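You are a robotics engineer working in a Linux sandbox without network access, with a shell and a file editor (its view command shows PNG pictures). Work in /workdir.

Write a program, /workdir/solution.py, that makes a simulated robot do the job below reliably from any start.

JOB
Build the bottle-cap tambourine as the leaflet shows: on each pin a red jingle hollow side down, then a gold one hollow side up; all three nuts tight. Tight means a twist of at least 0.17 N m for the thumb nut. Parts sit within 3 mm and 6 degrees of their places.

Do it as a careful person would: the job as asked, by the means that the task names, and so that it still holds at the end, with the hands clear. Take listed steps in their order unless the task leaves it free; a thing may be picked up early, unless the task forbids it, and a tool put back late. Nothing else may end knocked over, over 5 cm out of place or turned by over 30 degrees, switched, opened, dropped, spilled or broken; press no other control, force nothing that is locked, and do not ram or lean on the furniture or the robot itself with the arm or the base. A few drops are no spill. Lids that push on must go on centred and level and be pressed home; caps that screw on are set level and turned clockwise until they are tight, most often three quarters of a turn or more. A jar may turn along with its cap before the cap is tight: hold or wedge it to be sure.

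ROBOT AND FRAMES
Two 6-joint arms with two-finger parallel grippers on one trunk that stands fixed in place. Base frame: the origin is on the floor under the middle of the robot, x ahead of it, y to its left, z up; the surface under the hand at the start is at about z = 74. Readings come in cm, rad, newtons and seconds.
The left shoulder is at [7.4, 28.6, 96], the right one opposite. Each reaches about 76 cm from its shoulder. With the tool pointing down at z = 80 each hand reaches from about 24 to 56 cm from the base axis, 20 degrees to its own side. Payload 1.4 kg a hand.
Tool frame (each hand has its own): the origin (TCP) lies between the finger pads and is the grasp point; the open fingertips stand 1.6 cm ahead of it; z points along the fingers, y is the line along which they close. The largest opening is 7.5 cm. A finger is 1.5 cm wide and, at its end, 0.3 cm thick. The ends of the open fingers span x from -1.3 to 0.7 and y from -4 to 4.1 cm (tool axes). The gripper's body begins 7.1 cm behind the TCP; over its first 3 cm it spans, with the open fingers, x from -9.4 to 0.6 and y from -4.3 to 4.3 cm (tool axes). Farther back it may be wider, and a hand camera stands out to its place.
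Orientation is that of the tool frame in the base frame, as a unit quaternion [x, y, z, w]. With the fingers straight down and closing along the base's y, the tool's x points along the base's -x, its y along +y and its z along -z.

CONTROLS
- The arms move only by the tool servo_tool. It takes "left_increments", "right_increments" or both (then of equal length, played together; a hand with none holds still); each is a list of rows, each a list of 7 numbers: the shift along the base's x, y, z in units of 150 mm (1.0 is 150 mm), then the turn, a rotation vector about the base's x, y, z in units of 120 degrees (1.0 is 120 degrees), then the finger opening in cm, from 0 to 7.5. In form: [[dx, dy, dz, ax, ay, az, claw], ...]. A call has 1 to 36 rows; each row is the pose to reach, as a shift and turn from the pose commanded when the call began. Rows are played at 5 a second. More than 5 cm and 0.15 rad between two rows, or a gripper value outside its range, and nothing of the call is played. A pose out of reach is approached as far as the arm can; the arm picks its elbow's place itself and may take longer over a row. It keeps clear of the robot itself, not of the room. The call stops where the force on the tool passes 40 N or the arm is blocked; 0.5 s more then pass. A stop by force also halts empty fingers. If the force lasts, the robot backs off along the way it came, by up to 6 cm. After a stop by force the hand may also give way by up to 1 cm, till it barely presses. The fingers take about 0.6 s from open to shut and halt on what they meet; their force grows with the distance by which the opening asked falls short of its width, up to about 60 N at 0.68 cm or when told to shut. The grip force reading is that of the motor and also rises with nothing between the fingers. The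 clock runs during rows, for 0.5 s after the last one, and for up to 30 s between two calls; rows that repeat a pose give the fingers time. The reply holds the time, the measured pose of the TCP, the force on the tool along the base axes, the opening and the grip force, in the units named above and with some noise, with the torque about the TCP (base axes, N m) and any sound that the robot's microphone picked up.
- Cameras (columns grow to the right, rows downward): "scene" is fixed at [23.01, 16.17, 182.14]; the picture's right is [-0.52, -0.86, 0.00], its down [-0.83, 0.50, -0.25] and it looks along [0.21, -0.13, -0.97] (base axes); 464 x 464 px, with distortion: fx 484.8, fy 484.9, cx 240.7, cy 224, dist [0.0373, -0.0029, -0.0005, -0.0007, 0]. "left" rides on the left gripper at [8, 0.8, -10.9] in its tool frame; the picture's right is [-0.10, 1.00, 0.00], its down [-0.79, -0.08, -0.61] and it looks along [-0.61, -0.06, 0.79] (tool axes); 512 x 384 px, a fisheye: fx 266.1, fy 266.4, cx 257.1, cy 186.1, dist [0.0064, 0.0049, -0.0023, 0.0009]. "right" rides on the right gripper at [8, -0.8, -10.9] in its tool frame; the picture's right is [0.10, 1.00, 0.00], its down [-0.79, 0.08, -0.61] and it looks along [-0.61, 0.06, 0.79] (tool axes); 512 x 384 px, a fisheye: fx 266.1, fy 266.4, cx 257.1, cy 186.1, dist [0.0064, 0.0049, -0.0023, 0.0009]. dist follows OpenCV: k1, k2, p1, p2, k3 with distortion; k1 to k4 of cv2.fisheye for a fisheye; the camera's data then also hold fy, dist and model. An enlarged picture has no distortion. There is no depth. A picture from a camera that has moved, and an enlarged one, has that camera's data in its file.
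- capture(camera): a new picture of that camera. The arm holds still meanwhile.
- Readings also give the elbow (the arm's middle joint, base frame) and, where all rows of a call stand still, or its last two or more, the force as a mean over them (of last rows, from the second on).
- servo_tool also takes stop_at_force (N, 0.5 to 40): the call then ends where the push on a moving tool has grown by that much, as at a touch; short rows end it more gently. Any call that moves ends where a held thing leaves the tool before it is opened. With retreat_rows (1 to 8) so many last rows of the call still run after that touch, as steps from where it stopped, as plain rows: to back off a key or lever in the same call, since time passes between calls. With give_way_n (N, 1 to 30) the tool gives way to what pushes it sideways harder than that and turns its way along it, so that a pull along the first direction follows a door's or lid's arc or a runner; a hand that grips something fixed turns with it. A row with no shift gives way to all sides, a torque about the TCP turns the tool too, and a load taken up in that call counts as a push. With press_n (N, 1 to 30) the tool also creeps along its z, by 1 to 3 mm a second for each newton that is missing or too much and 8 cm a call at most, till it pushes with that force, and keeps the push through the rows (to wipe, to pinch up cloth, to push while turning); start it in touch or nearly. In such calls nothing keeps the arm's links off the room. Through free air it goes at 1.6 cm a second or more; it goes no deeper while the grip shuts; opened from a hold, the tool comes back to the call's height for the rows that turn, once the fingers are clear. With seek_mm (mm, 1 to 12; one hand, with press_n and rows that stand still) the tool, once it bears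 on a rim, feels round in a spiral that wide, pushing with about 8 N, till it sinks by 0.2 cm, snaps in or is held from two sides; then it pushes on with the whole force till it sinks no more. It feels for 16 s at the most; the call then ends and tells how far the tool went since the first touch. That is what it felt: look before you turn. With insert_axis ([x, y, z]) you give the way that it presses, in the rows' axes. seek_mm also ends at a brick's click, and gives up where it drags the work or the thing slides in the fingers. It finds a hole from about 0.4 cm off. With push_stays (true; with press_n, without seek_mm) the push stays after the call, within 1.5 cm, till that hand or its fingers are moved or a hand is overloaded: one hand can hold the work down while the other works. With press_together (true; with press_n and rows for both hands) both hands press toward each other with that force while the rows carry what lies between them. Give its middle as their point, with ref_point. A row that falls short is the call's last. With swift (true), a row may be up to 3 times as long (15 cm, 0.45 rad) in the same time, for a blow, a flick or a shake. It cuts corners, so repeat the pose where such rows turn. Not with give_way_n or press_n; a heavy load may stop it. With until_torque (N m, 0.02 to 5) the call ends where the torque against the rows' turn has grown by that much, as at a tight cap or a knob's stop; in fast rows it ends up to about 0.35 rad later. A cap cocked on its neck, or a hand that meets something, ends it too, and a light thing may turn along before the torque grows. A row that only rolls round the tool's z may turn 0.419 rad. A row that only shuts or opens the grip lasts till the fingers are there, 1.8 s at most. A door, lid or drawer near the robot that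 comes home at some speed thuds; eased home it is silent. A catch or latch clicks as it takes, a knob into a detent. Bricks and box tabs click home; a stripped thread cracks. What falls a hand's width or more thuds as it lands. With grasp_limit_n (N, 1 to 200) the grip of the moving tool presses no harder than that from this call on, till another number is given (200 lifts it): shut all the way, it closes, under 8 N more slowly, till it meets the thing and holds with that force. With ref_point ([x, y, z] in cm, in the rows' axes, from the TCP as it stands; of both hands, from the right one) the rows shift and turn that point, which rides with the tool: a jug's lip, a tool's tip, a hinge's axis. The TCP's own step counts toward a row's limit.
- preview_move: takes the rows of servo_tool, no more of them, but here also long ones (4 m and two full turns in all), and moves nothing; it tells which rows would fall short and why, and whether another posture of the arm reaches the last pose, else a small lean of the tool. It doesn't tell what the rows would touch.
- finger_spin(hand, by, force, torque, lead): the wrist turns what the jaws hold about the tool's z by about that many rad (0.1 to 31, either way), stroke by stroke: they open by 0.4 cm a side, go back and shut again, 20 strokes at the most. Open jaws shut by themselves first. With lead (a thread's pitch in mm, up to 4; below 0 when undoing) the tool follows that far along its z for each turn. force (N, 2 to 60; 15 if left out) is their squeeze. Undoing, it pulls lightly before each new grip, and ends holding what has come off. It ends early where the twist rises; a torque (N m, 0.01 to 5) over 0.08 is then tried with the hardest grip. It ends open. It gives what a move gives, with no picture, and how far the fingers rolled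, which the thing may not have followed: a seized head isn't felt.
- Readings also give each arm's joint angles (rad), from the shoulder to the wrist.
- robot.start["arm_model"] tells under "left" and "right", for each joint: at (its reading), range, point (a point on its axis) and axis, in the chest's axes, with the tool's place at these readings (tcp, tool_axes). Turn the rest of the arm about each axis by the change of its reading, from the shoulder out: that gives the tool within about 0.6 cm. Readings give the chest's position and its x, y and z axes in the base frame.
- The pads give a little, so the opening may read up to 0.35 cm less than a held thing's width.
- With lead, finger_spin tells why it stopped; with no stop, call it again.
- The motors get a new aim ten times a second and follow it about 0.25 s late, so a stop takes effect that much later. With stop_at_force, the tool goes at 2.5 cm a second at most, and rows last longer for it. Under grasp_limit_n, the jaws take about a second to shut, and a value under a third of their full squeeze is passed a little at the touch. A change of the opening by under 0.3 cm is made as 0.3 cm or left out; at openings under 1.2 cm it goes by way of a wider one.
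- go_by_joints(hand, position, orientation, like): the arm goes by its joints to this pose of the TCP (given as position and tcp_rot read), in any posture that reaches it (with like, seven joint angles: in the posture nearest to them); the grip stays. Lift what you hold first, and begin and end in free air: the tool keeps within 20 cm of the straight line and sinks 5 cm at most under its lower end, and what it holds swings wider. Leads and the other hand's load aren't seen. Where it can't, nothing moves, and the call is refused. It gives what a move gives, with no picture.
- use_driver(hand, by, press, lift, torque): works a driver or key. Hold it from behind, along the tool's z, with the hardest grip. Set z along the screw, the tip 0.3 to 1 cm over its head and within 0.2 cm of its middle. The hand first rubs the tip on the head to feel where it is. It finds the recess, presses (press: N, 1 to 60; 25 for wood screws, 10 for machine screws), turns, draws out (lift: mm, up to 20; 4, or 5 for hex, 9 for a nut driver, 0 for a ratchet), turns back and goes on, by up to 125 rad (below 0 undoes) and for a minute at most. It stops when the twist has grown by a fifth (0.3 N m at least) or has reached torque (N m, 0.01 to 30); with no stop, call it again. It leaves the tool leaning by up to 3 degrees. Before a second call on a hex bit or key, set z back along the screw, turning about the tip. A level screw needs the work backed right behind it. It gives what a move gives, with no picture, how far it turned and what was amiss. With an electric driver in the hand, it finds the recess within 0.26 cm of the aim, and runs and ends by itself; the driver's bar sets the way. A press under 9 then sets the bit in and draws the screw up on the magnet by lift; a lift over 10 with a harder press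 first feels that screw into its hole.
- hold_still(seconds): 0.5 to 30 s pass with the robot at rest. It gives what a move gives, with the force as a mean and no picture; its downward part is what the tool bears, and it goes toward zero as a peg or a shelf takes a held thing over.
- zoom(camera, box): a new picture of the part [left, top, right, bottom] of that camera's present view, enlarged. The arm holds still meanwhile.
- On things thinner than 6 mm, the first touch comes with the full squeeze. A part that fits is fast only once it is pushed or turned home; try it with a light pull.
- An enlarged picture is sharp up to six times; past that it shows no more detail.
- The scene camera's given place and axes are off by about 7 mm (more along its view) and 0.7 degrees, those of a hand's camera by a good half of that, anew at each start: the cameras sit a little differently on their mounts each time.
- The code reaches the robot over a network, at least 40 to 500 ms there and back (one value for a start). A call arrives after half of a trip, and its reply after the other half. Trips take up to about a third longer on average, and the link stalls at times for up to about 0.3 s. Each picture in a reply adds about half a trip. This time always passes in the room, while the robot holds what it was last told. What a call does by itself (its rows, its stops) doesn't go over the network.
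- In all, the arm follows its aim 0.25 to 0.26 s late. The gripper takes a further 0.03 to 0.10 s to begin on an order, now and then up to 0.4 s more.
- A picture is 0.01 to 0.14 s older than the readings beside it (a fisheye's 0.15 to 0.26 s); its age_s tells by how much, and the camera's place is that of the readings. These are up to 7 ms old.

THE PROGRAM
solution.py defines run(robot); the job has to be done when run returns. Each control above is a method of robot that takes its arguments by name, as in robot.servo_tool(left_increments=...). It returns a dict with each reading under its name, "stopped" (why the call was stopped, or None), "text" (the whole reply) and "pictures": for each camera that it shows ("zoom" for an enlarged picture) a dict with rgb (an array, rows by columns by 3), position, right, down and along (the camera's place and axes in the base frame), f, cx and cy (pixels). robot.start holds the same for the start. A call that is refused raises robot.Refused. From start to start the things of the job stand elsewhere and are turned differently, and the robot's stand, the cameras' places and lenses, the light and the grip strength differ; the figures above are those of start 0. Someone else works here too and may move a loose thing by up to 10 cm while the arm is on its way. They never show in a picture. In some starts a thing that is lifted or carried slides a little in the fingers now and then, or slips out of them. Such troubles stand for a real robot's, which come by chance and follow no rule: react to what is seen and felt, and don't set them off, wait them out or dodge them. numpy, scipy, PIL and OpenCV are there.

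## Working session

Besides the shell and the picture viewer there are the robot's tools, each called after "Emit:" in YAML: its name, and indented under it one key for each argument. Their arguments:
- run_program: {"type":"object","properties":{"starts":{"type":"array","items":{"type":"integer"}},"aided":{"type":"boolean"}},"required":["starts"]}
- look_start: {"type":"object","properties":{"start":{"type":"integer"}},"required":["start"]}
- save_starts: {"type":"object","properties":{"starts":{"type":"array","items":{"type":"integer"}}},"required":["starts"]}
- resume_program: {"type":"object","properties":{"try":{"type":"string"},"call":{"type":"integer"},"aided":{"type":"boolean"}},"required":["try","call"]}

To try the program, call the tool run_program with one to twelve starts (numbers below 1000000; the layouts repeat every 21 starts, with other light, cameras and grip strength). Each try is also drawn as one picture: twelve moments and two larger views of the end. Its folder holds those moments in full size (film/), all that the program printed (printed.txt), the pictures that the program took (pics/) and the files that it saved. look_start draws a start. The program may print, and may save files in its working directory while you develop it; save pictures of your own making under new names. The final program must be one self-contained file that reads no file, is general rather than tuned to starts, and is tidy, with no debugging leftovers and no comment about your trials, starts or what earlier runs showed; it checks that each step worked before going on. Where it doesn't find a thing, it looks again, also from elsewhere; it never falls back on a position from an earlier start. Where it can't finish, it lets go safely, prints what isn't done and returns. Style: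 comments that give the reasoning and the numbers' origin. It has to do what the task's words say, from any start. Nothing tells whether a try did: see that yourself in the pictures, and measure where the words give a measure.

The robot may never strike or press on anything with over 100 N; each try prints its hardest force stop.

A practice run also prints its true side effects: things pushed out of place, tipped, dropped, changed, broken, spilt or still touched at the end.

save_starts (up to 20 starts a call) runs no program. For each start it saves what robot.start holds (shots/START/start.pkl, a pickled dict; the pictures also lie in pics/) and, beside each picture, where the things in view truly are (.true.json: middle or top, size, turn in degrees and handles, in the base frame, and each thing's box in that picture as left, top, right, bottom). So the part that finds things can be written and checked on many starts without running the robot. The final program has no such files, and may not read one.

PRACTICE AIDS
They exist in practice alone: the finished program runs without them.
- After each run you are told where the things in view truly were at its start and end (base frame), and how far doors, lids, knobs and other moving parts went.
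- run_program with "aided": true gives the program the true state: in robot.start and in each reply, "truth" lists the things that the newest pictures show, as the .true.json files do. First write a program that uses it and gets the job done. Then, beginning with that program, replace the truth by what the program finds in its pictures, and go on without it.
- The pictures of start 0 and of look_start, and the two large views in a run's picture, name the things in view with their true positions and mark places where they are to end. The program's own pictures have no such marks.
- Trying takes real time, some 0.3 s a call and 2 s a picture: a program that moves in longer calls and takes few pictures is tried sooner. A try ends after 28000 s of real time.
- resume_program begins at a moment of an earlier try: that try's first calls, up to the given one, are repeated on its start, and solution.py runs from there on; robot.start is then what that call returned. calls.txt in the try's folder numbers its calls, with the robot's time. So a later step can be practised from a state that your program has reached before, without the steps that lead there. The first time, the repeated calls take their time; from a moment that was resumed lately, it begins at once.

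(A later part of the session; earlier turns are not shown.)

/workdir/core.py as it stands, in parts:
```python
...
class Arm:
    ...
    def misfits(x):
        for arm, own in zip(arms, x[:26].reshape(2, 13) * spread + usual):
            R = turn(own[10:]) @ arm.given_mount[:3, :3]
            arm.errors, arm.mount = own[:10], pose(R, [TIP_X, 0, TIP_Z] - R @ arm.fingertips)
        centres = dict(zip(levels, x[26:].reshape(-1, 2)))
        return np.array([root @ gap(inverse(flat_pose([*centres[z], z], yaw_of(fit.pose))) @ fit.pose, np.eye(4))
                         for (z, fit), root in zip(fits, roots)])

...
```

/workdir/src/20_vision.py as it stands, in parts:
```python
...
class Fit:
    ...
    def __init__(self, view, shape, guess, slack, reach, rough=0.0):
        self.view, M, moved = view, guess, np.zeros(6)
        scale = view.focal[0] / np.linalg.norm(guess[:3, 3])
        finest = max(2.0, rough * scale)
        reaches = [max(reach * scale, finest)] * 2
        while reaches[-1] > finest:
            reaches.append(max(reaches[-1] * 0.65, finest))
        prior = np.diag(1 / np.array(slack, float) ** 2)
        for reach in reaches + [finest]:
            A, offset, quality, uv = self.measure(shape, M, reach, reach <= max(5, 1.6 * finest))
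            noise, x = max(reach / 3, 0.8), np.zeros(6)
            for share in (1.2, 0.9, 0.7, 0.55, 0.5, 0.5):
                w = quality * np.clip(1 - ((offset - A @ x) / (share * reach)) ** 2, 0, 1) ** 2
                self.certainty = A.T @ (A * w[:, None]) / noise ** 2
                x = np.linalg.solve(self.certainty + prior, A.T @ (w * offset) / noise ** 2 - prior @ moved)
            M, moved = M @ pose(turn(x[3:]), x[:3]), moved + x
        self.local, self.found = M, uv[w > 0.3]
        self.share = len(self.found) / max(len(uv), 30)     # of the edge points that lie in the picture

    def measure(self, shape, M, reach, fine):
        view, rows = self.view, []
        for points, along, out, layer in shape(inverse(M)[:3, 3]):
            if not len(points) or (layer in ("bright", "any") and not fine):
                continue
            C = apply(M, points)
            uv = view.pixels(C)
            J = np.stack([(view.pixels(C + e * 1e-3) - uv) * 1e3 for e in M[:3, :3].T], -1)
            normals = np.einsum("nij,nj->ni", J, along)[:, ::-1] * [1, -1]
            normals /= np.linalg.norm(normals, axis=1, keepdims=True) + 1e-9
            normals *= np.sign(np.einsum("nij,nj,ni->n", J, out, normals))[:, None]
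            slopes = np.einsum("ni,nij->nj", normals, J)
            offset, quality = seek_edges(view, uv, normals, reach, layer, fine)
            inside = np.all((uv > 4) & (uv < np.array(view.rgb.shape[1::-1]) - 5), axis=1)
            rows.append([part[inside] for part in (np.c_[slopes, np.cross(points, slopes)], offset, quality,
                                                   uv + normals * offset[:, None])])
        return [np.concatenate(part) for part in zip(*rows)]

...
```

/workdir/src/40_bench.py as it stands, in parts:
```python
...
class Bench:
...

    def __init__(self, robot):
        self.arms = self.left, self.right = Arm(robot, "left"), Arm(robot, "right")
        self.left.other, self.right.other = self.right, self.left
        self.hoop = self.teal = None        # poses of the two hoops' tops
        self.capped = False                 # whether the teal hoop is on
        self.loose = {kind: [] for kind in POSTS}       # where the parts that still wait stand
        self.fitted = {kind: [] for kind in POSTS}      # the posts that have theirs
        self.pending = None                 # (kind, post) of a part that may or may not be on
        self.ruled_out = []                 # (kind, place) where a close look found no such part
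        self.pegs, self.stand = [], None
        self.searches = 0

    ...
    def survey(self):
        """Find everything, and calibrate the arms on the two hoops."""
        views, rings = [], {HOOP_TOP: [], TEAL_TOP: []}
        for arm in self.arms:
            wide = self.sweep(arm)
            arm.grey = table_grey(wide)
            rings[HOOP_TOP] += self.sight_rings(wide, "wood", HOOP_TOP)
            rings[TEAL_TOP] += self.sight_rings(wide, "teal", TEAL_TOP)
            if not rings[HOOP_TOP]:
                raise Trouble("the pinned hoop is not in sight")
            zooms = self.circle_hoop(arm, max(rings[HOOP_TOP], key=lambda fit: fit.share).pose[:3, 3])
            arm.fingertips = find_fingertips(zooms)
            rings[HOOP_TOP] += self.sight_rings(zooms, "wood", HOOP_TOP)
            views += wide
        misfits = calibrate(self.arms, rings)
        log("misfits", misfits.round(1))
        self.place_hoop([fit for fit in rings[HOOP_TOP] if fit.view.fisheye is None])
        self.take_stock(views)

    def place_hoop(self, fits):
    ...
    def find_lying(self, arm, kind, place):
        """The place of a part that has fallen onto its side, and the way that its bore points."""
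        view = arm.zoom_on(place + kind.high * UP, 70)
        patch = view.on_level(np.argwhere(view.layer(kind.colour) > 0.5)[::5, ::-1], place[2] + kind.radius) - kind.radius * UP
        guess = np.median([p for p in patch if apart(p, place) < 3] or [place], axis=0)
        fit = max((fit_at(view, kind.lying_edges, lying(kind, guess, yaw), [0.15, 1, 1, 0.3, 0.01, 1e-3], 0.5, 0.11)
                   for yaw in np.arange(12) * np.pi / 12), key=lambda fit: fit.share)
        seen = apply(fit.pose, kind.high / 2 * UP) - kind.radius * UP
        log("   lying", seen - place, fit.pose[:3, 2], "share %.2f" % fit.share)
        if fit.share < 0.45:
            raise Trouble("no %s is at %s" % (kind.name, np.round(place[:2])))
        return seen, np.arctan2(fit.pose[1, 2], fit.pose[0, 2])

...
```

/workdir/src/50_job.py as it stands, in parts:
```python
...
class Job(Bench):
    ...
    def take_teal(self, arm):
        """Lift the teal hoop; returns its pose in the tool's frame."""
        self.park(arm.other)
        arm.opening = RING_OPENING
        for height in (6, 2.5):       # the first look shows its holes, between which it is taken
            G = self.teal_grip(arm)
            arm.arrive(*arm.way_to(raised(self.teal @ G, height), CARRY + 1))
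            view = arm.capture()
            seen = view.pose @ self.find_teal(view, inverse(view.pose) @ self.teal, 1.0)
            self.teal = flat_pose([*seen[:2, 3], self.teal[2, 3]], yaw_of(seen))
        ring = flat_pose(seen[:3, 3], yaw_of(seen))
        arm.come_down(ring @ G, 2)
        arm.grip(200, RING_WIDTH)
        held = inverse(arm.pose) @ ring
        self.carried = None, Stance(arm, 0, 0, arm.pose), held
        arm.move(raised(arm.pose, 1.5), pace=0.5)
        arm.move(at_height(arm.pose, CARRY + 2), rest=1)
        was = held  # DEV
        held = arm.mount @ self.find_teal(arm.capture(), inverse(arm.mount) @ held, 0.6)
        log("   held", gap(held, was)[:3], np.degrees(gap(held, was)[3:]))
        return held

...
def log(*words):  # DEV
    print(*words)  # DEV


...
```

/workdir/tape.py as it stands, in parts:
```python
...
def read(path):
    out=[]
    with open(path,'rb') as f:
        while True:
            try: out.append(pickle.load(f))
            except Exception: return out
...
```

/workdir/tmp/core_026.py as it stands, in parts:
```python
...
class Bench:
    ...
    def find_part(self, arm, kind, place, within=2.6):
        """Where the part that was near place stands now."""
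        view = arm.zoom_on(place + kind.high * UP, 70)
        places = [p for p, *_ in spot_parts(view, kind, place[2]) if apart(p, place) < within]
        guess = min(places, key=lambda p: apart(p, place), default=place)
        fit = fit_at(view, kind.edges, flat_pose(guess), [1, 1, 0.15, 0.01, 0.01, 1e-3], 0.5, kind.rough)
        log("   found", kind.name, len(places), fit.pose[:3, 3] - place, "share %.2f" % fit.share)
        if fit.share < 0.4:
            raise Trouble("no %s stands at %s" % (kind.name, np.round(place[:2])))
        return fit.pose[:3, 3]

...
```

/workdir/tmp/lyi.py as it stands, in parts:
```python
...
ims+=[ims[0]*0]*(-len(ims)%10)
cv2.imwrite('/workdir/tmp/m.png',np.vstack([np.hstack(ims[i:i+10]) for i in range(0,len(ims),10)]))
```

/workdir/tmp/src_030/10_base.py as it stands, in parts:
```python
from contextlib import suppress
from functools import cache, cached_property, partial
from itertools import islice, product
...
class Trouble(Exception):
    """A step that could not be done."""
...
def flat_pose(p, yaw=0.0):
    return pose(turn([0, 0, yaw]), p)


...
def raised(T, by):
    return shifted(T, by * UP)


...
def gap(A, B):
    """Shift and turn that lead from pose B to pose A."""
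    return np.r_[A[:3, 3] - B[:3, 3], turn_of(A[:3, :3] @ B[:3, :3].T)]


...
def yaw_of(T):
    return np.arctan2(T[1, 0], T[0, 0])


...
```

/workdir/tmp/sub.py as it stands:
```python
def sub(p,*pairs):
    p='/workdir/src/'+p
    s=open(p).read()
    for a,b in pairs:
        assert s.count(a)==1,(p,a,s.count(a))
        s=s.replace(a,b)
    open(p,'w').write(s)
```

```bash
cd /workdir && grep -h misfits runs/028*/log.txt runs/030*/log.txt | python3 -c "
import sys,re,numpy as np
print([round(float(np.median(np.array(re.findall(r'[\d.]+',l.split('misfits')[1]),float))),1) for l in sys.stdin])"
python3 - <<'EOF'
import sys; sys.path.insert(0,'/workdir/tmp')
from sub import sub
sub('40_bench.py',("        if fit.share < 0.45:\n            raise Trouble(\"no %s is at","        if fit.share < 0.4:\n            raise Trouble(\"no %s is at"),
('''        log("misfits", misfits.round(1))
''','''        log("misfits", misfits.round(1))
        if np.median(misfits) > 6:      # with six unknowns a sighting, about 2.4 is to be expected
            raise Trouble("the pictures of the hoops do not agree")
'''))
sub('50_job.py',('''        ring = flat_pose(seen[:3, 3], yaw_of(seen))
''','''        ring = flat_pose(seen[:3, 3], yaw_of(seen))
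        ring = raised(ring, gap(seen @ G, ring @ G)[2])     # after a fall it may lie aslant
'''))
sub('10_base.py',('from contextlib import suppress\n','''"""Builds the bottle-cap tambourine: five red and five gold jingles, three beads, the teal hoop, three nuts.

The holes leave about 1 mm of play, while the arms' readings are off by several. So the arms are first
calibrated on the two hoops, and each part is then aimed by one hand camera that sees both the part in
the fingers and its post. All places come from fitting the kit's shapes to the edges in the pictures.
Each step checks its result; after any trouble the hands are cleared and the table is searched anew.

Lengths are in cm and angles in rad; a pose is a 4 x 4 matrix, in the base frame unless said otherwise.
"""
from contextlib import suppress
'''))
sub('20_vision.py',('''        self.local, self.found = M, uv[w > 0.3]
        self.share = len(self.found) / max(len(uv), 30)     # of the edge points that lie in the picture
''','''        self.local = M
        self.share = np.sum(w > 0.3) / max(len(w), 30)      # found, of the edge points that lie in the picture
'''),
("A, offset, quality, uv = self.measure(","A, offset, quality = self.measure("),
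('''(np.c_[slopes, np.cross(points, slopes)], offset, quality,
                                                   uv + normals * offset[:, None])])''','''(np.c_[slopes, np.cross(points, slopes)], offset, quality)])'''))
EOF
cat > final.py <<'EOF'
"""Writes the self-contained program: the sources without their logging."""
import glob,re,ast,sys,builtins
lines=[l for f in sorted(glob.glob('/workdir/src/*.py')) for l in open(f).read().split('\n')+['']]
s='\n'.join(l.rstrip() for l in lines if not re.match(r'\s*(log|checkpoint)\(',l) and not l.endswith('# DEV'))
s=re.sub(r'\n{3,}','\n\n\n',s)
s=re.sub(r'(# -{20,} .*)\n\n\n(?!def|class|@)',r'\1\n\n',s).rstrip()+'\n'
t=ast.parse(s)
names=[n for n in ast.walk(t) if isinstance(n,ast.Name)]
loads={n.id for n in names if isinstance(n.ctx,ast.Load)}; attrs={n.attr for n in ast.walk(t) if isinstance(n,ast.Attribute) and isinstance(n.ctx,ast.Load)}
defs={n.name for n in ast.walk(t) if isinstance(n,(ast.FunctionDef,ast.ClassDef))}
stores={n.id for n in names if isinstance(n.ctx,ast.Store)}|{a.arg for a in ast.walk(t) if isinstance(a,ast.arg)}|{h.name for h in ast.walk(t) if isinstance(h,ast.ExceptHandler)}
imps={(a.asname or a.name) for n in ast.walk(t) if isinstance(n,(ast.Import,ast.ImportFrom)) for a in n.names}
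print('undefined',loads-stores-defs-imps-set(dir(builtins)))
print('unused',(defs|imps|{n.id for b in t.body if isinstance(b,ast.Assign) for n in ast.walk(b) if isinstance(n,ast.Name)})-loads-attrs-{'run','__init__'})
print('unused attrs',{n.attr for n in ast.walk(t) if isinstance(n,ast.Attribute) and isinstance(n.ctx,ast.Store)}-attrs)
for f in ast.walk(t):
    if isinstance(f,ast.FunctionDef):
        ns=[n for n in ast.walk(f) if isinstance(n,ast.Name)]
        u=({n.id for n in ns if isinstance(n.ctx,ast.Store)}|{a.arg for a in f.args.args})-{n.id for n in ns if isinstance(n.ctx,ast.Load)}-{'_','self'}
        if u: print('unused in',f.name,u)
print(len(s.split('\n')),'lines; longest',max(map(len,s.split('\n'))), 'over 125:',sum(len(l)>125 for l in s.split('\n')))
open(sys.argv[1] if sys.argv[1:] else '/workdir/tmp/final_solution.py','w').write(s)
EOF
./build.sh; python3 final.py; awk 'length>125{print FILENAME":"FNR": "$0}' src/*.py | grep -v "log(" | cut -c1-220
```

```text
[2.1, 2.3, 1.0, 1.6, 1.4, 1.5, 1.6, 2.0, 1.8, 0.9, 1.6, 2.4, 3.0, 1.9, 3.1, 2.2, 2.4, 2.2, 1.7, 1.9, 2.4, 1.7, 1.7, 2.0]
undefined set()
unused set()
unused attrs set()
unused in fit_teal {'attempt'}
1880 lines; longest 150 over 125: 23
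src/20_vision.py:185:     slope = np.linalg.norm(ndimage.gaussian_filter1d(colour if fine else 0.2 * value[..., None], blur, axis=1, order=1), axis=2) * blur
src/20_vision.py:367:             edges += [(rim[shown], along[shown], out[shown] + end, self.colour)] + hole_edges(self.hole[0], z, count=12) * int(facing > 0.5)
src/20_vision.py:398:         within = np.mean([cv2.pointPolygonTest(model, (float(u), float(v)), True) > -1.5 for u, v in uv[::len(uv) // 40 + 1]])
src/30_arm.py:293:             effects = np.array([(self.landing(self.q + 0.01 * e, points, targets) - miss).ravel() * 100 for e in np.eye(6)[3:]]).T
src/38_room.py:11:         far, thick = (np.interp(z, [-5, -4, -2.5, 0, FINGERTIP], v) for v in ([-9.4, -7, -4.8, -2.7, -1.3], [2.2, 1.8, 1.3, 0.7, 0.3]))
src/40_bench.py:186:         movable = cells_near([self.hoop[:3, 3]], HOOP_OUTER + 1.2 + 2 * self.capped) | cells_near([p for _, p in self.on_table()], 2.8)
src/40_bench.py:194:         self.ends = np.median([GRID_Y[0, row][[0, -1]] for row in top[(GRID_X[:, 0] > 40) & (GRID_X[:, 0] < 70)] if row.any()], axis=0)
src/40_bench.py:197:         """Whether hand or wrist would be over something that may be tall, or past an end of the table, where a wall may be."""
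src/40_bench.py:199:         return clearance(points, self.tall_things) < 0 or not self.ends[0] < points[:, 1].min() < points[:, 1].max() < self.ends[1]
src/40_bench.py:215:         discs = self.low_things + [[*p[:2], kind.radius, p[2] + kind.high] for kind in POSTS for p in self.loose[kind] if p is not but]
src/40_bench.py:238:         return self.body_edges(eye) + [flank for k, *rod in self.rods() for flank in rod_edges(eye, [post_at(k)], *rod, "any")]
src/40_bench.py:249:         fit = Fit(view, self.hoop_edges, ring.local @ flat_pose([0, 0, 0], angle * (margin > 0.5)), [0.1, 0.1, 0.1, 0.002, 0.002, 0.005], 0.1)
src/40_bench.py:292:         patch = view.on_level(np.argwhere(view.layer(kind.colour) > 0.5)[::5, ::-1], place[2] + kind.radius) - kind.radius * UP
src/50_job.py:8: RELEASE = {RED: 0.95, GOLD: 1.1, BEAD: 0.5, NUT: CAP + 0.55}    # a part is let go this far over the hoop, the fingertips clear of it
src/50_job.py:75:                     cost = abs(lean) + 0.4 * abs(wrapped(yaw - arm.bearing(place))) + 1.5 * max(0, 0.8 - bent) + 0.2 * (failed + hidden)
src/50_job.py:177:         plan = self.plan_move(self.stances(NUT, place, list(product(self.arms, [0.9]))), self.free_spots(place), stances_at, 1.4)
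src/50_job.py:247:             hover = arm.pose_at(arm.sunk(q, point, tip[2] + kind.radius + kind.mouth + (0.9 if self.capped else 0.5)))      # from there the tip shows
src/50_job.py:290:             place = self.ferry(kind, place, lambda spot: any(a.bend(kind.grip(spot, a.bearing(spot), lean)) > 0.7 for a, lean in like(lasts)))
src/50_job.py:325:                 in_way = [(kind, p) for kind, p in self.on_table() if goal is not here and min(apart(p, w) for w in way[1:]) < HOOP_OUTER + 3]
src/50_job.py:392:         for _, G in sorted(ring_grips((0, 0.2, 0.4)), key=lambda grip: (grip[0], apart((self.teal @ grip[1])[:3, 3], arm.base))):
src/50_job.py:394:             if (arm.bend(T, raised(T, 8)) > 0.4 and clearance(apply(T, hand_points(RING_OPENING)), self.obstacles(self.teal)) > 0
src/50_job.py:492:         spot = self.ferry(NUT, place, lambda spot: self.can_hold(NUT, spot, list(product(self.arms, [0.9]))), [(self.right, 0.0)])
src/50_job.py:601:         plan = self.plan_move([stance], self.free_spots(arm.pose[:3, 3]), lambda spot: self.stances(kind, spot, like([stance])))
```

```bash
cd /workdir && ls && cat build.sh final.py && wc -l src/*.py && awk 'length>125 {print FILENAME": "FNR": "length}' src/*.py
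```

```text
__pycache__
build.sh
core.py
dev.py
final.py
harness.py
hoopfit.py
last.sh
lg.sh
lib.py
mont.py
pic.py
pics
py
runs
shots
solution.py
src
start0
stats.py
tape.py
tmp
tr.sh
vis.py
#!/bin/bash
cd /workdir; cat src/*.py > core.py
"""Writes the self-contained program: the sources without their logging."""
import glob,re,ast,sys,builtins
lines=[l for f in sorted(glob.glob('/workdir/src/*.py')) for l in open(f).read().split('\n')+['']]
s='\n'.join(l.rstrip() for l in lines if not re.match(r'\s*(log|checkpoint)\(',l) and not l.endswith('# DEV'))
s=re.sub(r'\n{3,}','\n\n\n',s)
s=re.sub(r'(# -{20,} .*)\n\n\n(?!def|class|@)',r'\1\n\n',s).rstrip()+'\n'
t=ast.parse(s)
names=[n for n in ast.walk(t) if isinstance(n,ast.Name)]
loads={n.id for n in names if isinstance(n.ctx,ast.Load)}; attrs={n.attr for n in ast.walk(t) if isinstance(n,ast.Attribute) and isinstance(n.ctx,ast.Load)}
defs={n.name for n in ast.walk(t) if isinstance(n,(ast.FunctionDef,ast.ClassDef))}
stores={n.id for n in names if isinstance(n.ctx,ast.Store)}|{a.arg for a in ast.walk(t) if isinstance(a,ast.arg)}|{h.name for h in ast.walk(t) if isinstance(h,ast.ExceptHandler)}
imps={(a.asname or a.name) for n in ast.walk(t) if isinstance(n,(ast.Import,ast.ImportFrom)) for a in n.names}
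print('undefined',loads-stores-defs-imps-set(dir(builtins)))
print('unused',(defs|imps|{n.id for b in t.body if isinstance(b,ast.Assign) for n in ast.walk(b) if isinstance(n,ast.Name)})-loads-attrs-{'run','__init__'})
print('unused attrs',{n.attr for n in ast.walk(t) if isinstance(n,ast.Attribute) and isinstance(n.ctx,ast.Store)}-attrs)
for f in ast.walk(t):
    if isinstance(f,ast.FunctionDef):
        ns=[n for n in ast.walk(f) if isinstance(n,ast.Name)]
        u=({n.id for n in ns if isinstance(n.ctx,ast.Store)}|{a.arg for a in f.args.args})-{n.id for n in ns if isinstance(n.ctx,ast.Load)}-{'_','self'}
        if u: print('unused in',f.name,u)
print(len(s.split('\n')),'lines; longest',max(map(len,s.split('\n'))), 'over 125:',sum(len(l)>125 for l in s.split('\n')))
open(sys.argv[1] if sys.argv[1:] else '/workdir/tmp/final_solution.py','w').write(s)
   119 src/10_base.py
   403 src/20_vision.py
   336 src/30_arm.py
    56 src/35_calibration.py
    34 src/38_room.py
   322 src/40_bench.py
   653 src/50_job.py
  1923 total
src/20_vision.py: 185: 135
src/20_vision.py: 367: 140
src/20_vision.py: 398: 126
src/30_arm.py: 293: 130
src/38_room.py: 11: 135
src/40_bench.py: 186: 135
src/40_bench.py: 194: 135
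src/40_bench.py: 197: 127
src/40_bench.py: 199: 131
src/40_bench.py: 215: 135
src/40_bench.py: 238: 127
src/40_bench.py: 249: 142
src/40_bench.py: 250: 143
src/40_bench.py: 292: 127
src/40_bench.py: 309: 138
src/50_job.py: 8: 133
src/50_job.py: 75: 136
src/50_job.py: 122: 138
src/50_job.py: 163: 137
src/50_job.py: 177: 129
src/50_job.py: 247: 150
src/50_job.py: 290: 142
src/50_job.py: 325: 142
src/50_job.py: 392: 129
src/50_job.py: 394: 129
src/50_job.py: 455: 133
src/50_job.py: 492: 130
src/50_job.py: 563: 143
src/50_job.py: 566: 129
src/50_job.py: 601: 128
src/50_job.py: 633: 162
```

```bash
cd /workdir && cat src/10_base.py src/20_vision.py
```

```text
"""Builds the bottle-cap tambourine: five red and five gold jingles, three beads, the teal hoop, three nuts.

The holes leave about 1 mm of play, while the arms' readings are off by several. So the arms are first
calibrated on the two hoops, and each part is then aimed by one hand camera that sees both the part in
the fingers and its post. All places come from fitting the kit's shapes to the edges in the pictures.
Each step checks its result; after any trouble the hands are cleared and the table is searched anew.

Lengths are in cm and angles in rad; a pose is a 4 x 4 matrix, in the base frame unless said otherwise.
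"""
from contextlib import suppress
from functools import cache, cached_property, partial
from itertools import islice, product

import cv2
import numpy as np
from scipy import ndimage
from scipy.optimize import least_squares
from scipy.spatial.transform import Rotation

TABLE = 74.0
UP = np.array([0.0, 0.0, 1.0])

# The kit's measures (cm). Eight posts stand 45 degrees apart; counted from a bolt they are:
BOLTS, PINS = (0, 3, 6), (1, 2, 4, 5, 7)
HOOP_OUTER, HOOP_INNER, HOOP_THICK, POST_RING = 10.0, 6.6, 0.9, 8.3
BOLT_HIGH, BOLT_RADIUS, PIN_HIGH, PIN_RADIUS = 4.4, 0.28, 2.7, 0.17
HOOP_TOP, TRAY_TOP, STAND_TOP = TABLE + HOOP_THICK, TABLE + 0.9, TABLE + 1.5
FINGERTIP = 1.6         # from the TCP to the ends of the fingers


class Trouble(Exception):
    """A step that could not be done."""


class Stopped(Trouble):
    """A move that ended early."""


# ---------------------------------------------------------------- geometry

def turn(vector):
    return cv2.Rodrigues(np.asarray(vector, float))[0]


def turn_of(R):
    return Rotation.from_matrix(R).as_rotvec()


def pose(R, p):
    T = np.eye(4)
    T[:3, :3], T[:3, 3] = R, p
    return T


def flat_pose(p, yaw=0.0):
    return pose(turn([0, 0, yaw]), p)


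def shifted(T, by):
    return pose(T[:3, :3], T[:3, 3] + by)


def raised(T, by):
    return shifted(T, by * UP)


def at_height(T, z):
    return raised(T, z - T[2, 3])


def inverse(T):
    return pose(T[:3, :3].T, -T[:3, :3].T @ T[:3, 3])


def apply(T, points):
    return np.asarray(points, float) @ T[:3, :3].T + T[:3, 3]


def squared_up(R):
    u, _, vt = np.linalg.svd(R)
    return u @ vt


def gap(A, B):
    """Shift and turn that lead from pose B to pose A."""
    return np.r_[A[:3, 3] - B[:3, 3], turn_of(A[:3, :3] @ B[:3, :3].T)]


def between(A, B, share):
    d = gap(B, A) * share
    return pose(turn(d[3:]) @ A[:3, :3], A[:3, 3] + d[:3])


def yaw_of(T):
    return np.arctan2(T[1, 0], T[0, 0])


def heading(angle):
    return np.array([np.cos(angle), np.sin(angle), 0.0])


def wrapped(angle, period=2 * np.pi):
    return (angle + period / 2) % period - period / 2


def apart(a, b):
    """Distance on the table."""
    return np.hypot(a[0] - b[0], a[1] - b[1])


def hand_axes(yaw, lean=0.0):
    """Fingers down, closing level; the hand camera looks toward yaw and the fingertips lean that way."""
    return turn([0, 0, yaw]) @ turn([0, -lean, 0]) @ np.diag([-1.0, 1.0, -1.0])


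def camera_pose(picture):
    axes = np.array([picture["right"], picture["down"], picture["along"]], float).T
    return pose(squared_up(axes), picture["position"])


# ---------------------------------------------------------------- pictures

def ramp(x, low, high):
    return np.clip((x - low) / (high - low), 0, 1)


def sample(image, uv):
    """Values at pixel positions (any shape, last axis u, v); NaN outside the picture."""
    uv = np.asarray(uv, np.float32)
    flat = np.atleast_3d(uv) if uv.ndim == 3 else uv.reshape(1, -1, 2)
    values = cv2.remap(image, flat[..., 0], flat[..., 1], cv2.INTER_LINEAR,
                       borderMode=cv2.BORDER_CONSTANT, borderValue=(np.nan,) * 4)
    return values.reshape(uv.shape[:-1] + image.shape[2:])


class View:
    """A hand camera's picture, with the joint angles it was taken at."""

    def __init__(self, arm, picture):
        self.arm, self.q, self.rgb = arm, arm.q.copy(), picture["rgb"]
        self.focal = np.array([picture["f"], picture.get("fy", picture["f"])])
        self.middle = np.array([picture["cx"], picture["cy"]])
        self.fisheye = np.array(picture["dist"][:4]) if picture.get("model") == "fisheye" else None
        self.layers = {}

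    @property
    def pose(self):
        return self.arm.pose_at(self.q) @ self.arm.mount

    def bend(self, angle):
        return angle * (1 + np.polyval(np.r_[self.fisheye[::-1], 0], angle * angle))

    def pixels(self, points):
        """Pixels of points given in the camera's frame."""
        xy, z = points[..., :2], points[..., 2:]
        if self.fisheye is None:
            return xy / np.maximum(z, 1e-3) * self.focal + self.middle
        r = np.linalg.norm(xy, axis=-1, keepdims=True) + 1e-9
        return xy / r * self.bend(np.minimum(np.arctan2(r, z), 1.6)) * self.focal + self.middle

    def project(self, points):
        return self.pixels(apply(inverse(self.pose), points))

    def rays(self, uv):
        """Directions, in the camera's frame, of pixels."""
        xy = (np.asarray(uv, float) - self.middle) / self.focal
        r = np.linalg.norm(xy, axis=-1, keepdims=True) + 1e-9
        if self.fisheye is None:
            angle = np.arctan(r)
        else:
            angles = np.linspace(0, 1.6, 200)
            angle = np.interp(r, self.bend(angles), angles)
        return np.concatenate([xy / r * np.sin(angle), np.cos(angle)], -1)

    def on_level(self, uv, z):
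        """Where pixels lie on the level plane at height z."""
        T = self.pose
        rays = self.rays(uv) @ T[:3, :3].T
        return T[:3, 3] + rays * (z - T[2, 3]) / np.minimum(rays[..., 2:], -0.05)

    def layer(self, name):
        """Colour layers; the table is (1, 1, 1), which takes out the camera's cast and gain."""
        if name not in self.layers:
            self.layers[name] = LAYERS[name](self.layer, self).astype(np.float32)
        return self.layers[name]


# warm is (R - B) / sum and rosy (R - G) / sum. Pale wood lies near (0.12, 0.05), brass and gold at
# (0.33, 0.10), the beads at (0.20, 0.13), the red jingles at (0.45, 0.45) and teal at (-0.2, -0.2).
LAYERS = {
    "colour": lambda get, view: view.rgb / view.arm.grey,
    "light": lambda get, view: get("colour").mean(2),
    "bright": lambda get, view: 1.5 * np.log(get("light") + 0.05),
    "contrast": lambda get, view: get("colour") @ np.array([[1, 0.7, 0.12], [0, -0.7, 0.12], [-1, 0, 0.12]]),
    "warm": lambda get, view: get("colour") @ [1, 0, -1] / (3 * get("light") + 0.15),
    "rosy": lambda get, view: get("colour") @ [1, -1, 0] / (3 * get("light") + 0.15),
    "hue": lambda get, view: get("rosy") / np.maximum(get("warm"), 0.03),
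    "plain": lambda get, view: ramp(np.hypot(get("warm"), get("rosy")), 0.08, 0.025),
    "table": lambda get, view: ramp(np.hypot(get("warm"), get("rosy")), 0.045, 0.025) * ramp(get("light"), 0.3, 0.4),
    "wood": lambda get, view: ramp(get("warm"), 0.02, 0.08) * ramp(get("rosy"), 0.2, 0.14),
    "teal": lambda get, view: ramp(get("rosy"), -0.04, -0.12) * ramp(get("warm") - get("rosy"), -0.14, -0.08),
    "not teal": lambda get, view: 1 - get("teal"),
    "red": lambda get, view: ramp(get("rosy"), 0.12, 0.25) * ramp(get("hue"), 0.7, 0.85),
    "gold": lambda get, view: ramp(get("warm") - 1.2 * get("rosy"), 0.07, 0.16),
    "brown": lambda get, view: ramp(get("rosy"), 0.025, 0.08) * ramp(get("hue"), 0.42, 0.56) * ramp(get("rosy"), 0.3, 0.22),
}


def table_grey(views):
    """The commonest near-grey colour where the views look at the middle of the work area."""
    x, y = np.meshgrid(np.arange(38, 62.0), np.arange(-40, 40.0))
    points = np.stack([x, y, np.full_like(x, TABLE)], -1)
    rgb = np.vstack([sample(v.rgb.astype(np.float32), v.project(points)).reshape(-1, 3) for v in views])
    rgb = rgb[np.nan_to_num(rgb.mean(1)) > 80]
    tint = rgb @ np.array([[1, 1], [0, -1], [-1, 0]]) / rgb.sum(1, keepdims=True)
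    counts = np.histogram2d(*tint.T, bins=41, range=[[-0.082, 0.082]] * 2)[0]
    peak = np.unravel_index(ndimage.gaussian_filter(counts, 1).argmax(), counts.shape)
    return np.median(rgb[np.abs(tint - (np.array(peak) - 20) * 0.004).max(1) < 0.012], axis=0)


# ---------------------------------------------------------------- shapes
# A shape maps the camera's place, in the thing's own frame, to sets of edge points:
# (points, tangents, outward directions, the layer that falls off going outward).

def circle(radius, z, count):
    angles = (np.arange(count) + 0.5) * 2 * np.pi / count
    out = np.c_[np.cos(angles), np.sin(angles), np.zeros(count)]
    return out * radius + z * UP, np.cross(UP, out), out


def ring_edges(eye, colour):
    """Outline of a hoop whose top is at z = 0, and the brink above each side that the camera sees."""
    edges = []
    for radius, sign in ((HOOP_OUTER, 1), (HOOP_INNER, -1)):
        top, along, out = circle(radius, 0, 140)
        facing = sign * ((eye - top) * out).sum(1) / np.linalg.norm(eye - top, axis=1)
        edges.append((top - np.outer(facing > 0, UP * HOOP_THICK), along, sign * out, colour))
        edges.append((top[facing > 0.2], along[facing > 0.2], sign * out[facing > 0.2], "bright"))
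    return edges


def rod_edges(eye, feet, radius, low, high, colour):
    """Both flanks of upright rods."""
    axis = np.array([foot + z * UP for foot in feet for z in np.arange(low, high, 0.15)]).reshape(-1, 3)
    toward = (eye - axis) * [1, 1, 0]
    level = np.maximum(np.linalg.norm(toward, axis=1, keepdims=True), radius * 1.01)
    toward, sine = toward / level, radius / level
    flanks = [sine * toward + s * np.sqrt(1 - sine ** 2) * np.cross(UP, toward) for s in (1, -1)]
    return [(axis + radius * out, np.tile(UP, (len(axis), 1)), out, colour) for out in flanks]


def turned_edges(eye, profile, colour, at=np.zeros(3), count=72):
    """Outline of a convex body of revolution: in each direction, the circle that stands out farthest."""
    eye = eye - at
    sight = -eye / np.linalg.norm(eye)
    across = np.cross(sight, [0.01, 0.02, 1])
    across /= np.linalg.norm(across)
    ways = circle(1, 0, count)[2][:, :2] @ np.array([across, np.cross(sight, across)])
    rims = np.vstack([circle(r, z, 180)[0] for r, z in profile])
    best = rims[(((rims - eye) / ((rims - eye) @ sight)[:, None]) @ ways.T).argmax(0)]
    return [(best + at, np.cross(sight, ways), ways, colour)]


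def hole_edges(radius, z, colour=None, at=np.zeros(3), count=24):
    """A deep hole is dark; through one in thin metal, something other than its colour shows."""
    rim, along, out = circle(radius, z, count)
    return [(rim + at, along, -out, colour or "bright")]


def post_at(k):
    return POST_RING * heading(k * np.pi / 4)


def post_high(k):
    return PIN_HIGH if k in PINS else BOLT_HIGH


def bolt_end_edges(eye):
    """The end of a bolt, its tip at z = 0, against the teal hoop."""
    (points, along, out, layer), = turned_edges(eye, [(0.19, 0), (0.29, -0.1)], "not teal", count=32)
    upper = out[:, 2] > 0
    return [(points[upper], along[upper], out[upper], layer)] + rod_edges(eye, [np.zeros(3)], 0.29, -1.1, -0.1, layer)


def teal_edges(eye, holes=True):
    return ring_edges(eye, "teal") + [edge for k in range(8 * holes) for edge in hole_edges(0.375, 0, "any", post_at(k), 16)]


# ---------------------------------------------------------------- fitting shapes to pictures

def seek_edges(view, uv, normals, reach, layer, fine):
    """Along each normal, the offset (px) at which the layer falls off, and its weight.

    A fine search takes the steepest change of colour there, which blur and shading don't shift.
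    """
    step = max(0.5, reach / 16)
    blur = max(1.6, reach / 12 / step)
    skip = int(round(1.5 * blur)) + 1
    s = np.arange(-int(reach / step) - skip - 1, int(reach / step) + skip + 2) * step
    lines = uv[:, None] + s[:, None] * normals[:, None]
    beside = normals[:, None, ::-1] * [1.2, -1.2]
    colour, value = (sum(sample(view.layer(name), lines + k * beside) for k in (-1, 0, 1)) / 3
                     for name in ("contrast", "light" if layer == "any" else layer))
    slope = np.linalg.norm(ndimage.gaussian_filter1d(colour if fine else 0.2 * value[..., None], blur, axis=1, order=1), axis=2) * blur
    fall = np.full_like(value, 0.5) if layer == "any" else np.roll(value, skip, 1) - np.roll(value, -skip, 1)
    peak = (slope >= np.roll(slope, 1, 1)) & (slope >= np.roll(slope, -1, 1)) & (np.abs(s) <= reach)
    quality = np.nan_to_num(ramp(slope, 0.002, 0.012) * ramp(fall, 0.1, 0.5)) * peak
    score = quality * np.nan_to_num(np.sqrt(slope) * np.minimum(fall, 1)) * np.exp(-(s / reach) ** 2)
    rows, best = np.arange(len(uv)), np.clip(score.argmax(1), 1, len(s) - 2)
    a, b, c = (np.nan_to_num(slope[rows, best + k]) for k in (-1, 0, 1))
    offset = s[best] + 0.5 * step * np.clip((a - c) / np.minimum(a - 2 * b + c, -1e-9), -1, 1)
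    return offset, quality[rows, best]


class Fit:
    """A shape's pose in a camera's frame, drawn onto the edges of the picture.

    slack is how far (cm, rad; the thing's own axes) the first guess may be off, and reach how far (cm)
    edges are sought at first. The search narrows from there to about two pixels.
    """

    def __init__(self, view, shape, guess, slack, reach, rough=0.0):
        self.view, M, moved = view, guess, np.zeros(6)
        scale = view.focal[0] / np.linalg.norm(guess[:3, 3])
        finest = max(2.0, rough * scale)
        reaches = [max(reach * scale, finest)] * 2
        while reaches[-1] > finest:
            reaches.append(max(reaches[-1] * 0.65, finest))
        prior = np.diag(1 / np.array(slack, float) ** 2)
        for reach in reaches + [finest]:
            A, offset, quality = self.measure(shape, M, reach, reach <= max(5, 1.6 * finest))
            noise, x = max(reach / 3, 0.8), np.zeros(6)
            for share in (1.2, 0.9, 0.7, 0.55, 0.5, 0.5):
                w = quality * np.clip(1 - ((offset - A @ x) / (share * reach)) ** 2, 0, 1) ** 2
                self.certainty = A.T @ (A * w[:, None]) / noise ** 2
                x = np.linalg.solve(self.certainty + prior, A.T @ (w * offset) / noise ** 2 - prior @ moved)
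            M, moved = M @ pose(turn(x[3:]), x[:3]), moved + x
        self.local = M
        self.share = np.sum(w > 0.3) / max(len(w), 30)      # found, of the edge points that lie in the picture

    def measure(self, shape, M, reach, fine):
        view, rows = self.view, []
        for points, along, out, layer in shape(inverse(M)[:3, 3]):
            if not len(points) or (layer in ("bright", "any") and not fine):
                continue
            C = apply(M, points)
            uv = view.pixels(C)
            J = np.stack([(view.pixels(C + e * 1e-3) - uv) * 1e3 for e in M[:3, :3].T], -1)
            normals = np.einsum("nij,nj->ni", J, along)[:, ::-1] * [1, -1]
            normals /= np.linalg.norm(normals, axis=1, keepdims=True) + 1e-9
            normals *= np.sign(np.einsum("nij,nj,ni->n", J, out, normals))[:, None]
            slopes = np.einsum("ni,nij->nj", normals, J)
            offset, quality = seek_edges(view, uv, normals, reach, layer, fine)
            inside = np.all((uv > 4) & (uv < np.array(view.rgb.shape[1::-1]) - 5), axis=1)
            rows.append([part[inside] for part in (np.c_[slopes, np.cross(points, slopes)], offset, quality)])
        return [np.concatenate(part) for part in zip(*rows)]

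    @property
    def pose(self):
        return self.view.pose @ self.local


def fit_at(view, shape, T, slack, reach, rough=0.0):
    """Fit from a guess given in the base frame."""
    return Fit(view, shape, inverse(view.pose) @ T, slack, reach, rough)


# ---------------------------------------------------------------- finding things

GRID = 0.5      # cm a cell in maps of the table
GRID_X, GRID_Y = np.meshgrid(np.arange(10, 95, GRID), np.arange(-80, 80, GRID), indexing="ij")


def from_above(view, layer, z):
    """A layer laid out on the plane at height z; NaN where the picture doesn't show it."""
    return sample(view.layer(layer), view.project(np.stack([GRID_X, GRID_Y, np.full_like(GRID_X, z)], -1)))


def spot_ring(view, colour, z):
    """Best place for a hoop of this colour, and the share of a perfect match that it has."""
    r = np.hypot(*np.meshgrid(*[np.arange(-12, 12.1, GRID)] * 2))
    band = (r > HOOP_INNER) & (r < HOOP_OUTER)
    rims = ((r > HOOP_INNER - 2.5) & (r < HOOP_INNER - 0.5), (r > HOOP_OUTER + 0.5) & (r < HOOP_OUTER + 2))
    layout = np.nan_to_num(from_above(view, colour, z))
    on, inside, outside = (cv2.filter2D(layout, -1, (m / m.sum()).astype(np.float32)) for m in (band, *rims))
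    score = on - np.maximum(inside, outside)
    best = np.unravel_index(score.argmax(), score.shape)
    return np.array([GRID_X[best], GRID_Y[best], z]), score[best]


def spot_yaw(fits, capped):
    """The hoop's turn. Pins are brass and bolts colourless; on the teal hoop only the bolts or their nuts stand out."""
    angles = np.radians(np.arange(360))
    brass, steel = np.zeros(360), np.zeros(360)
    for fit in fits:
        M = fit.local @ flat_pose([0, 0, 0], -yaw_of(fit.pose))

        def along(layer, low, high, aside):
            rods = [[POST_RING * heading(a) + z * UP for z in np.linspace(low, high, 7)] for a in angles]
            values = np.nan_to_num(sample(fit.view.layer(layer), fit.view.pixels(apply(M, rods)))).mean(1)
            return np.maximum(values - np.maximum(np.roll(values, aside), np.roll(values, -aside)), 0)

        if capped:
            steel += along("not teal", 0.4, 1.2, 14)
        else:
            brass += along("gold", 0.3, 2.4, 4)
            steel += along("plain", 0.2, 1.0, 4)
    pin = ndimage.gaussian_filter1d(brass - steel, 1, mode="wrap")
    score = sum(np.roll(pin, -45 * k) for k in PINS) - sum(np.roll(pin, -45 * k) for k in BOLTS)
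    return angles[score.argmax()]


def spot_holes(view, M):
    """The turn (mod 45 degrees) of the teal hoop's eight holes: there the colour differs from that nearby."""
    points = circle(POST_RING, 0, 720)[0]
    colour = sample(view.layer("contrast"), view.pixels(apply(M, points)))
    odd = np.linalg.norm(colour - ndimage.median_filter(np.nan_to_num(colour), (41, 1), mode="wrap"), axis=1)
    odd = ndimage.uniform_filter1d(np.minimum(np.nan_to_num(odd), 0.06), 9, mode="wrap")      # a hole spans 5 degrees
    return np.radians((odd.reshape(8, 90).sum(0).argmax() + 0.5) / 2)


def scan_turn(view, M, rods, span):
    """The turn of a hoop (pose M in the camera's frame) at which most of its rods have an edge on both flanks.

    Bare steel mirrors what is around it, so only the edges' direction and spacing are used, not their sign.
    Returns the turn and how far it stands out from the best one elsewhere.
    """
    colour = view.layer("contrast")
    across, down = (ndimage.gaussian_filter(colour, (1.1, 1.1, 0), order=order) for order in ((0, 1, 0), (1, 0, 0)))
    turns = np.arange(-span, span, 0.002)
    score = np.zeros(len(turns))
    eye = inverse(M)[:3, 3]
    for k, radius, low, high in rods:
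        feet = POST_RING * np.array([heading(k * np.pi / 4 + a) for a in turns])
        aside = np.cross(UP, eye - feet)
        aside *= radius / np.linalg.norm(aside, axis=1, keepdims=True)
        heights = np.arange(low, high, 0.08)[:, None] * UP
        sides = [view.pixels(apply(M, (feet + s * aside)[:, None] + heights)) for s in (1, -1)]
        normal = sides[0] - sides[1]
        normal /= np.linalg.norm(normal, axis=2, keepdims=True)
        strengths = []
        for uv in sides:
            du, dv = (np.nan_to_num(sample(slope, uv)) for slope in (across, down))
            crossing, along = du * normal[..., :1] + dv * normal[..., 1:], du * normal[..., 1:] - dv * normal[..., :1]
            crossing, along = (np.linalg.norm(ndimage.uniform_filter1d(g, 5, axis=1), axis=2) for g in (crossing, along))
            strength = np.maximum(crossing - 1.5 * along, 0)
            strengths.append(strength / (strength + 0.012))
        shown = np.linalg.norm(np.diff(sides[0], axis=1), axis=2).mean() / 20       # long in the picture counts more
        score += shown * (strengths[0] * strengths[1]).sum(1)
    best = score.argmax()
    return turns[best], score[best] - np.max(score[np.abs(turns - turns[best]) > 0.02], initial=0)


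class Kind:
    """A small part: the circles (radius, height) of its outline and of its hole, and the height at which it waits.

    pads is the height at which it is taken, and how far the fingertips reach below that.
    mouth is the height at which a post enters its hole.
    """

    def __init__(self, name, colour, profile, hole, rest, pads, mouth=0.0):
        self.name, self.colour, self.profile, self.hole = name, colour, profile, hole
        self.rest, self.pads, self.mouth = rest, pads, mouth
        self.radius, self.high = np.max(profile, axis=0)
        self.jingle = rest > TABLE
        self.rough = 0.17 if self.jingle else 0.07      # teeth and corners stand out of the outline

    def edges(self, eye):
        edges = turned_edges(eye, self.profile, self.colour) + hole_edges(*self.hole, self.colour if self.jingle else None)
        return edges if self.jingle else edges + rod_edges(eye, [np.zeros(3)], self.radius, 0.15, self.high, self.colour)

    def pinched_edges(self, eye):
        """Without the flanks: they sink into the pads, which would make the part seem smaller, and so farther."""
        aside = np.cross(UP, eye) / np.linalg.norm(eye[:2])
        points, along, out, layer = turned_edges(eye, self.profile, self.colour)[0]
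        shown = np.abs(out @ aside) < 0.8
        return [(points[shown], along[shown], out[shown], layer), self.edges(eye)[1]]

    def lying_edges(self, eye):
        """From any side: a rim is part of the outline where just one of the two faces that meet there is in view."""
        edges = rod_edges(eye, [np.zeros(3)], self.radius, 0.15, self.high, self.colour)
        for z, end in ((0, -UP), (self.high, UP)):
            rim, along, out = circle(self.radius, z, 48)
            facing = (eye - z * UP) @ end / np.linalg.norm(eye)
            shown = (((eye - rim) * out).sum(1) > 0) != (facing > 0)
            edges += [(rim[shown], along[shown], out[shown] + end, self.colour)] + hole_edges(self.hole[0], z, count=12) * int(facing > 0.5)
        return edges

    def grip(self, place, yaw, lean):
        """The hand's pose with its pads on a part that stands at place."""
        R = hand_axes(yaw, lean)
        corner = 0.5 * max(0, np.sin(lean)) * (place[2] < HOOP_TOP)     # on the table, only the lower corner gets down
        return pose(R, place + self.pads[0] * UP - R @ [corner, 0, FINGERTIP - self.pads[1]])


RED = Kind("red jingle", "red", [(1.57, 0), (1.41, 0.46), (1.275, 0.61)], (0.305, 0.59), 76.2, (0.1, 0.7), 0.56)
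GOLD = Kind("gold jingle", "gold", [(1.275, 0), (1.41, 0.15), (1.57, 0.61)], (0.305, 0.03), 76.7, (0.5, 0.65))
BEAD = Kind("bead", "brown", [(1.0, 0), (1.0, 2.2)], (0.36, 2.2), TABLE, (1.3, 0.8))
NUT = Kind("nut", "gold", [(1.236, 0), (1.236, 0.9)], (0.325, 0.9), TABLE, (0.55, 0.42))


def spot_parts(view, kind, z):
    """Patches of a kind's colour and size, if it lay at height z: (place, share of colourless ground around it)."""
    mask = (ndimage.gaussian_filter(view.layer(kind.colour), 0.6) > 0.5).astype(np.uint8)
    labels, _ = ndimage.label(ndimage.binary_fill_holes(mask) if view.fisheye is None else mask)
    eye, found = view.pose[:3, 3], []
    for label, box in enumerate(ndimage.find_objects(labels), 1):
        if min(box[0].start, box[1].start) < 2 or box[0].stop > mask.shape[0] - 2 or box[1].stop > mask.shape[1] - 2:
            continue
        uv = np.argwhere(labels[box] == label)[:, ::-1] + [box[1].start, box[0].start]
        if len(uv) < 12:
            continue
        place = np.r_[view.on_level(uv.mean(0), z + kind.high / 2)[:2], z]
        outline = view.project(place + turned_edges(eye - place, kind.profile, kind.colour, count=24)[0][0])
        model = cv2.convexHull(outline.astype(np.float32))
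        area, middle = cv2.contourArea(model), outline.mean(0)
        within = np.mean([cv2.pointPolygonTest(model, (float(u), float(v)), True) > -1.5 for u, v in uv[::len(uv) // 40 + 1]])
        if not (0.5 < len(uv) / max(area, 1) < 1.6 and within > 0.75):
            continue
        around = middle + (outline - middle) * (1.3 + 2 / np.sqrt(area / np.pi))
        found.append((place, np.nan_to_num(sample(view.layer("plain"), around)).mean()))
    return found
```

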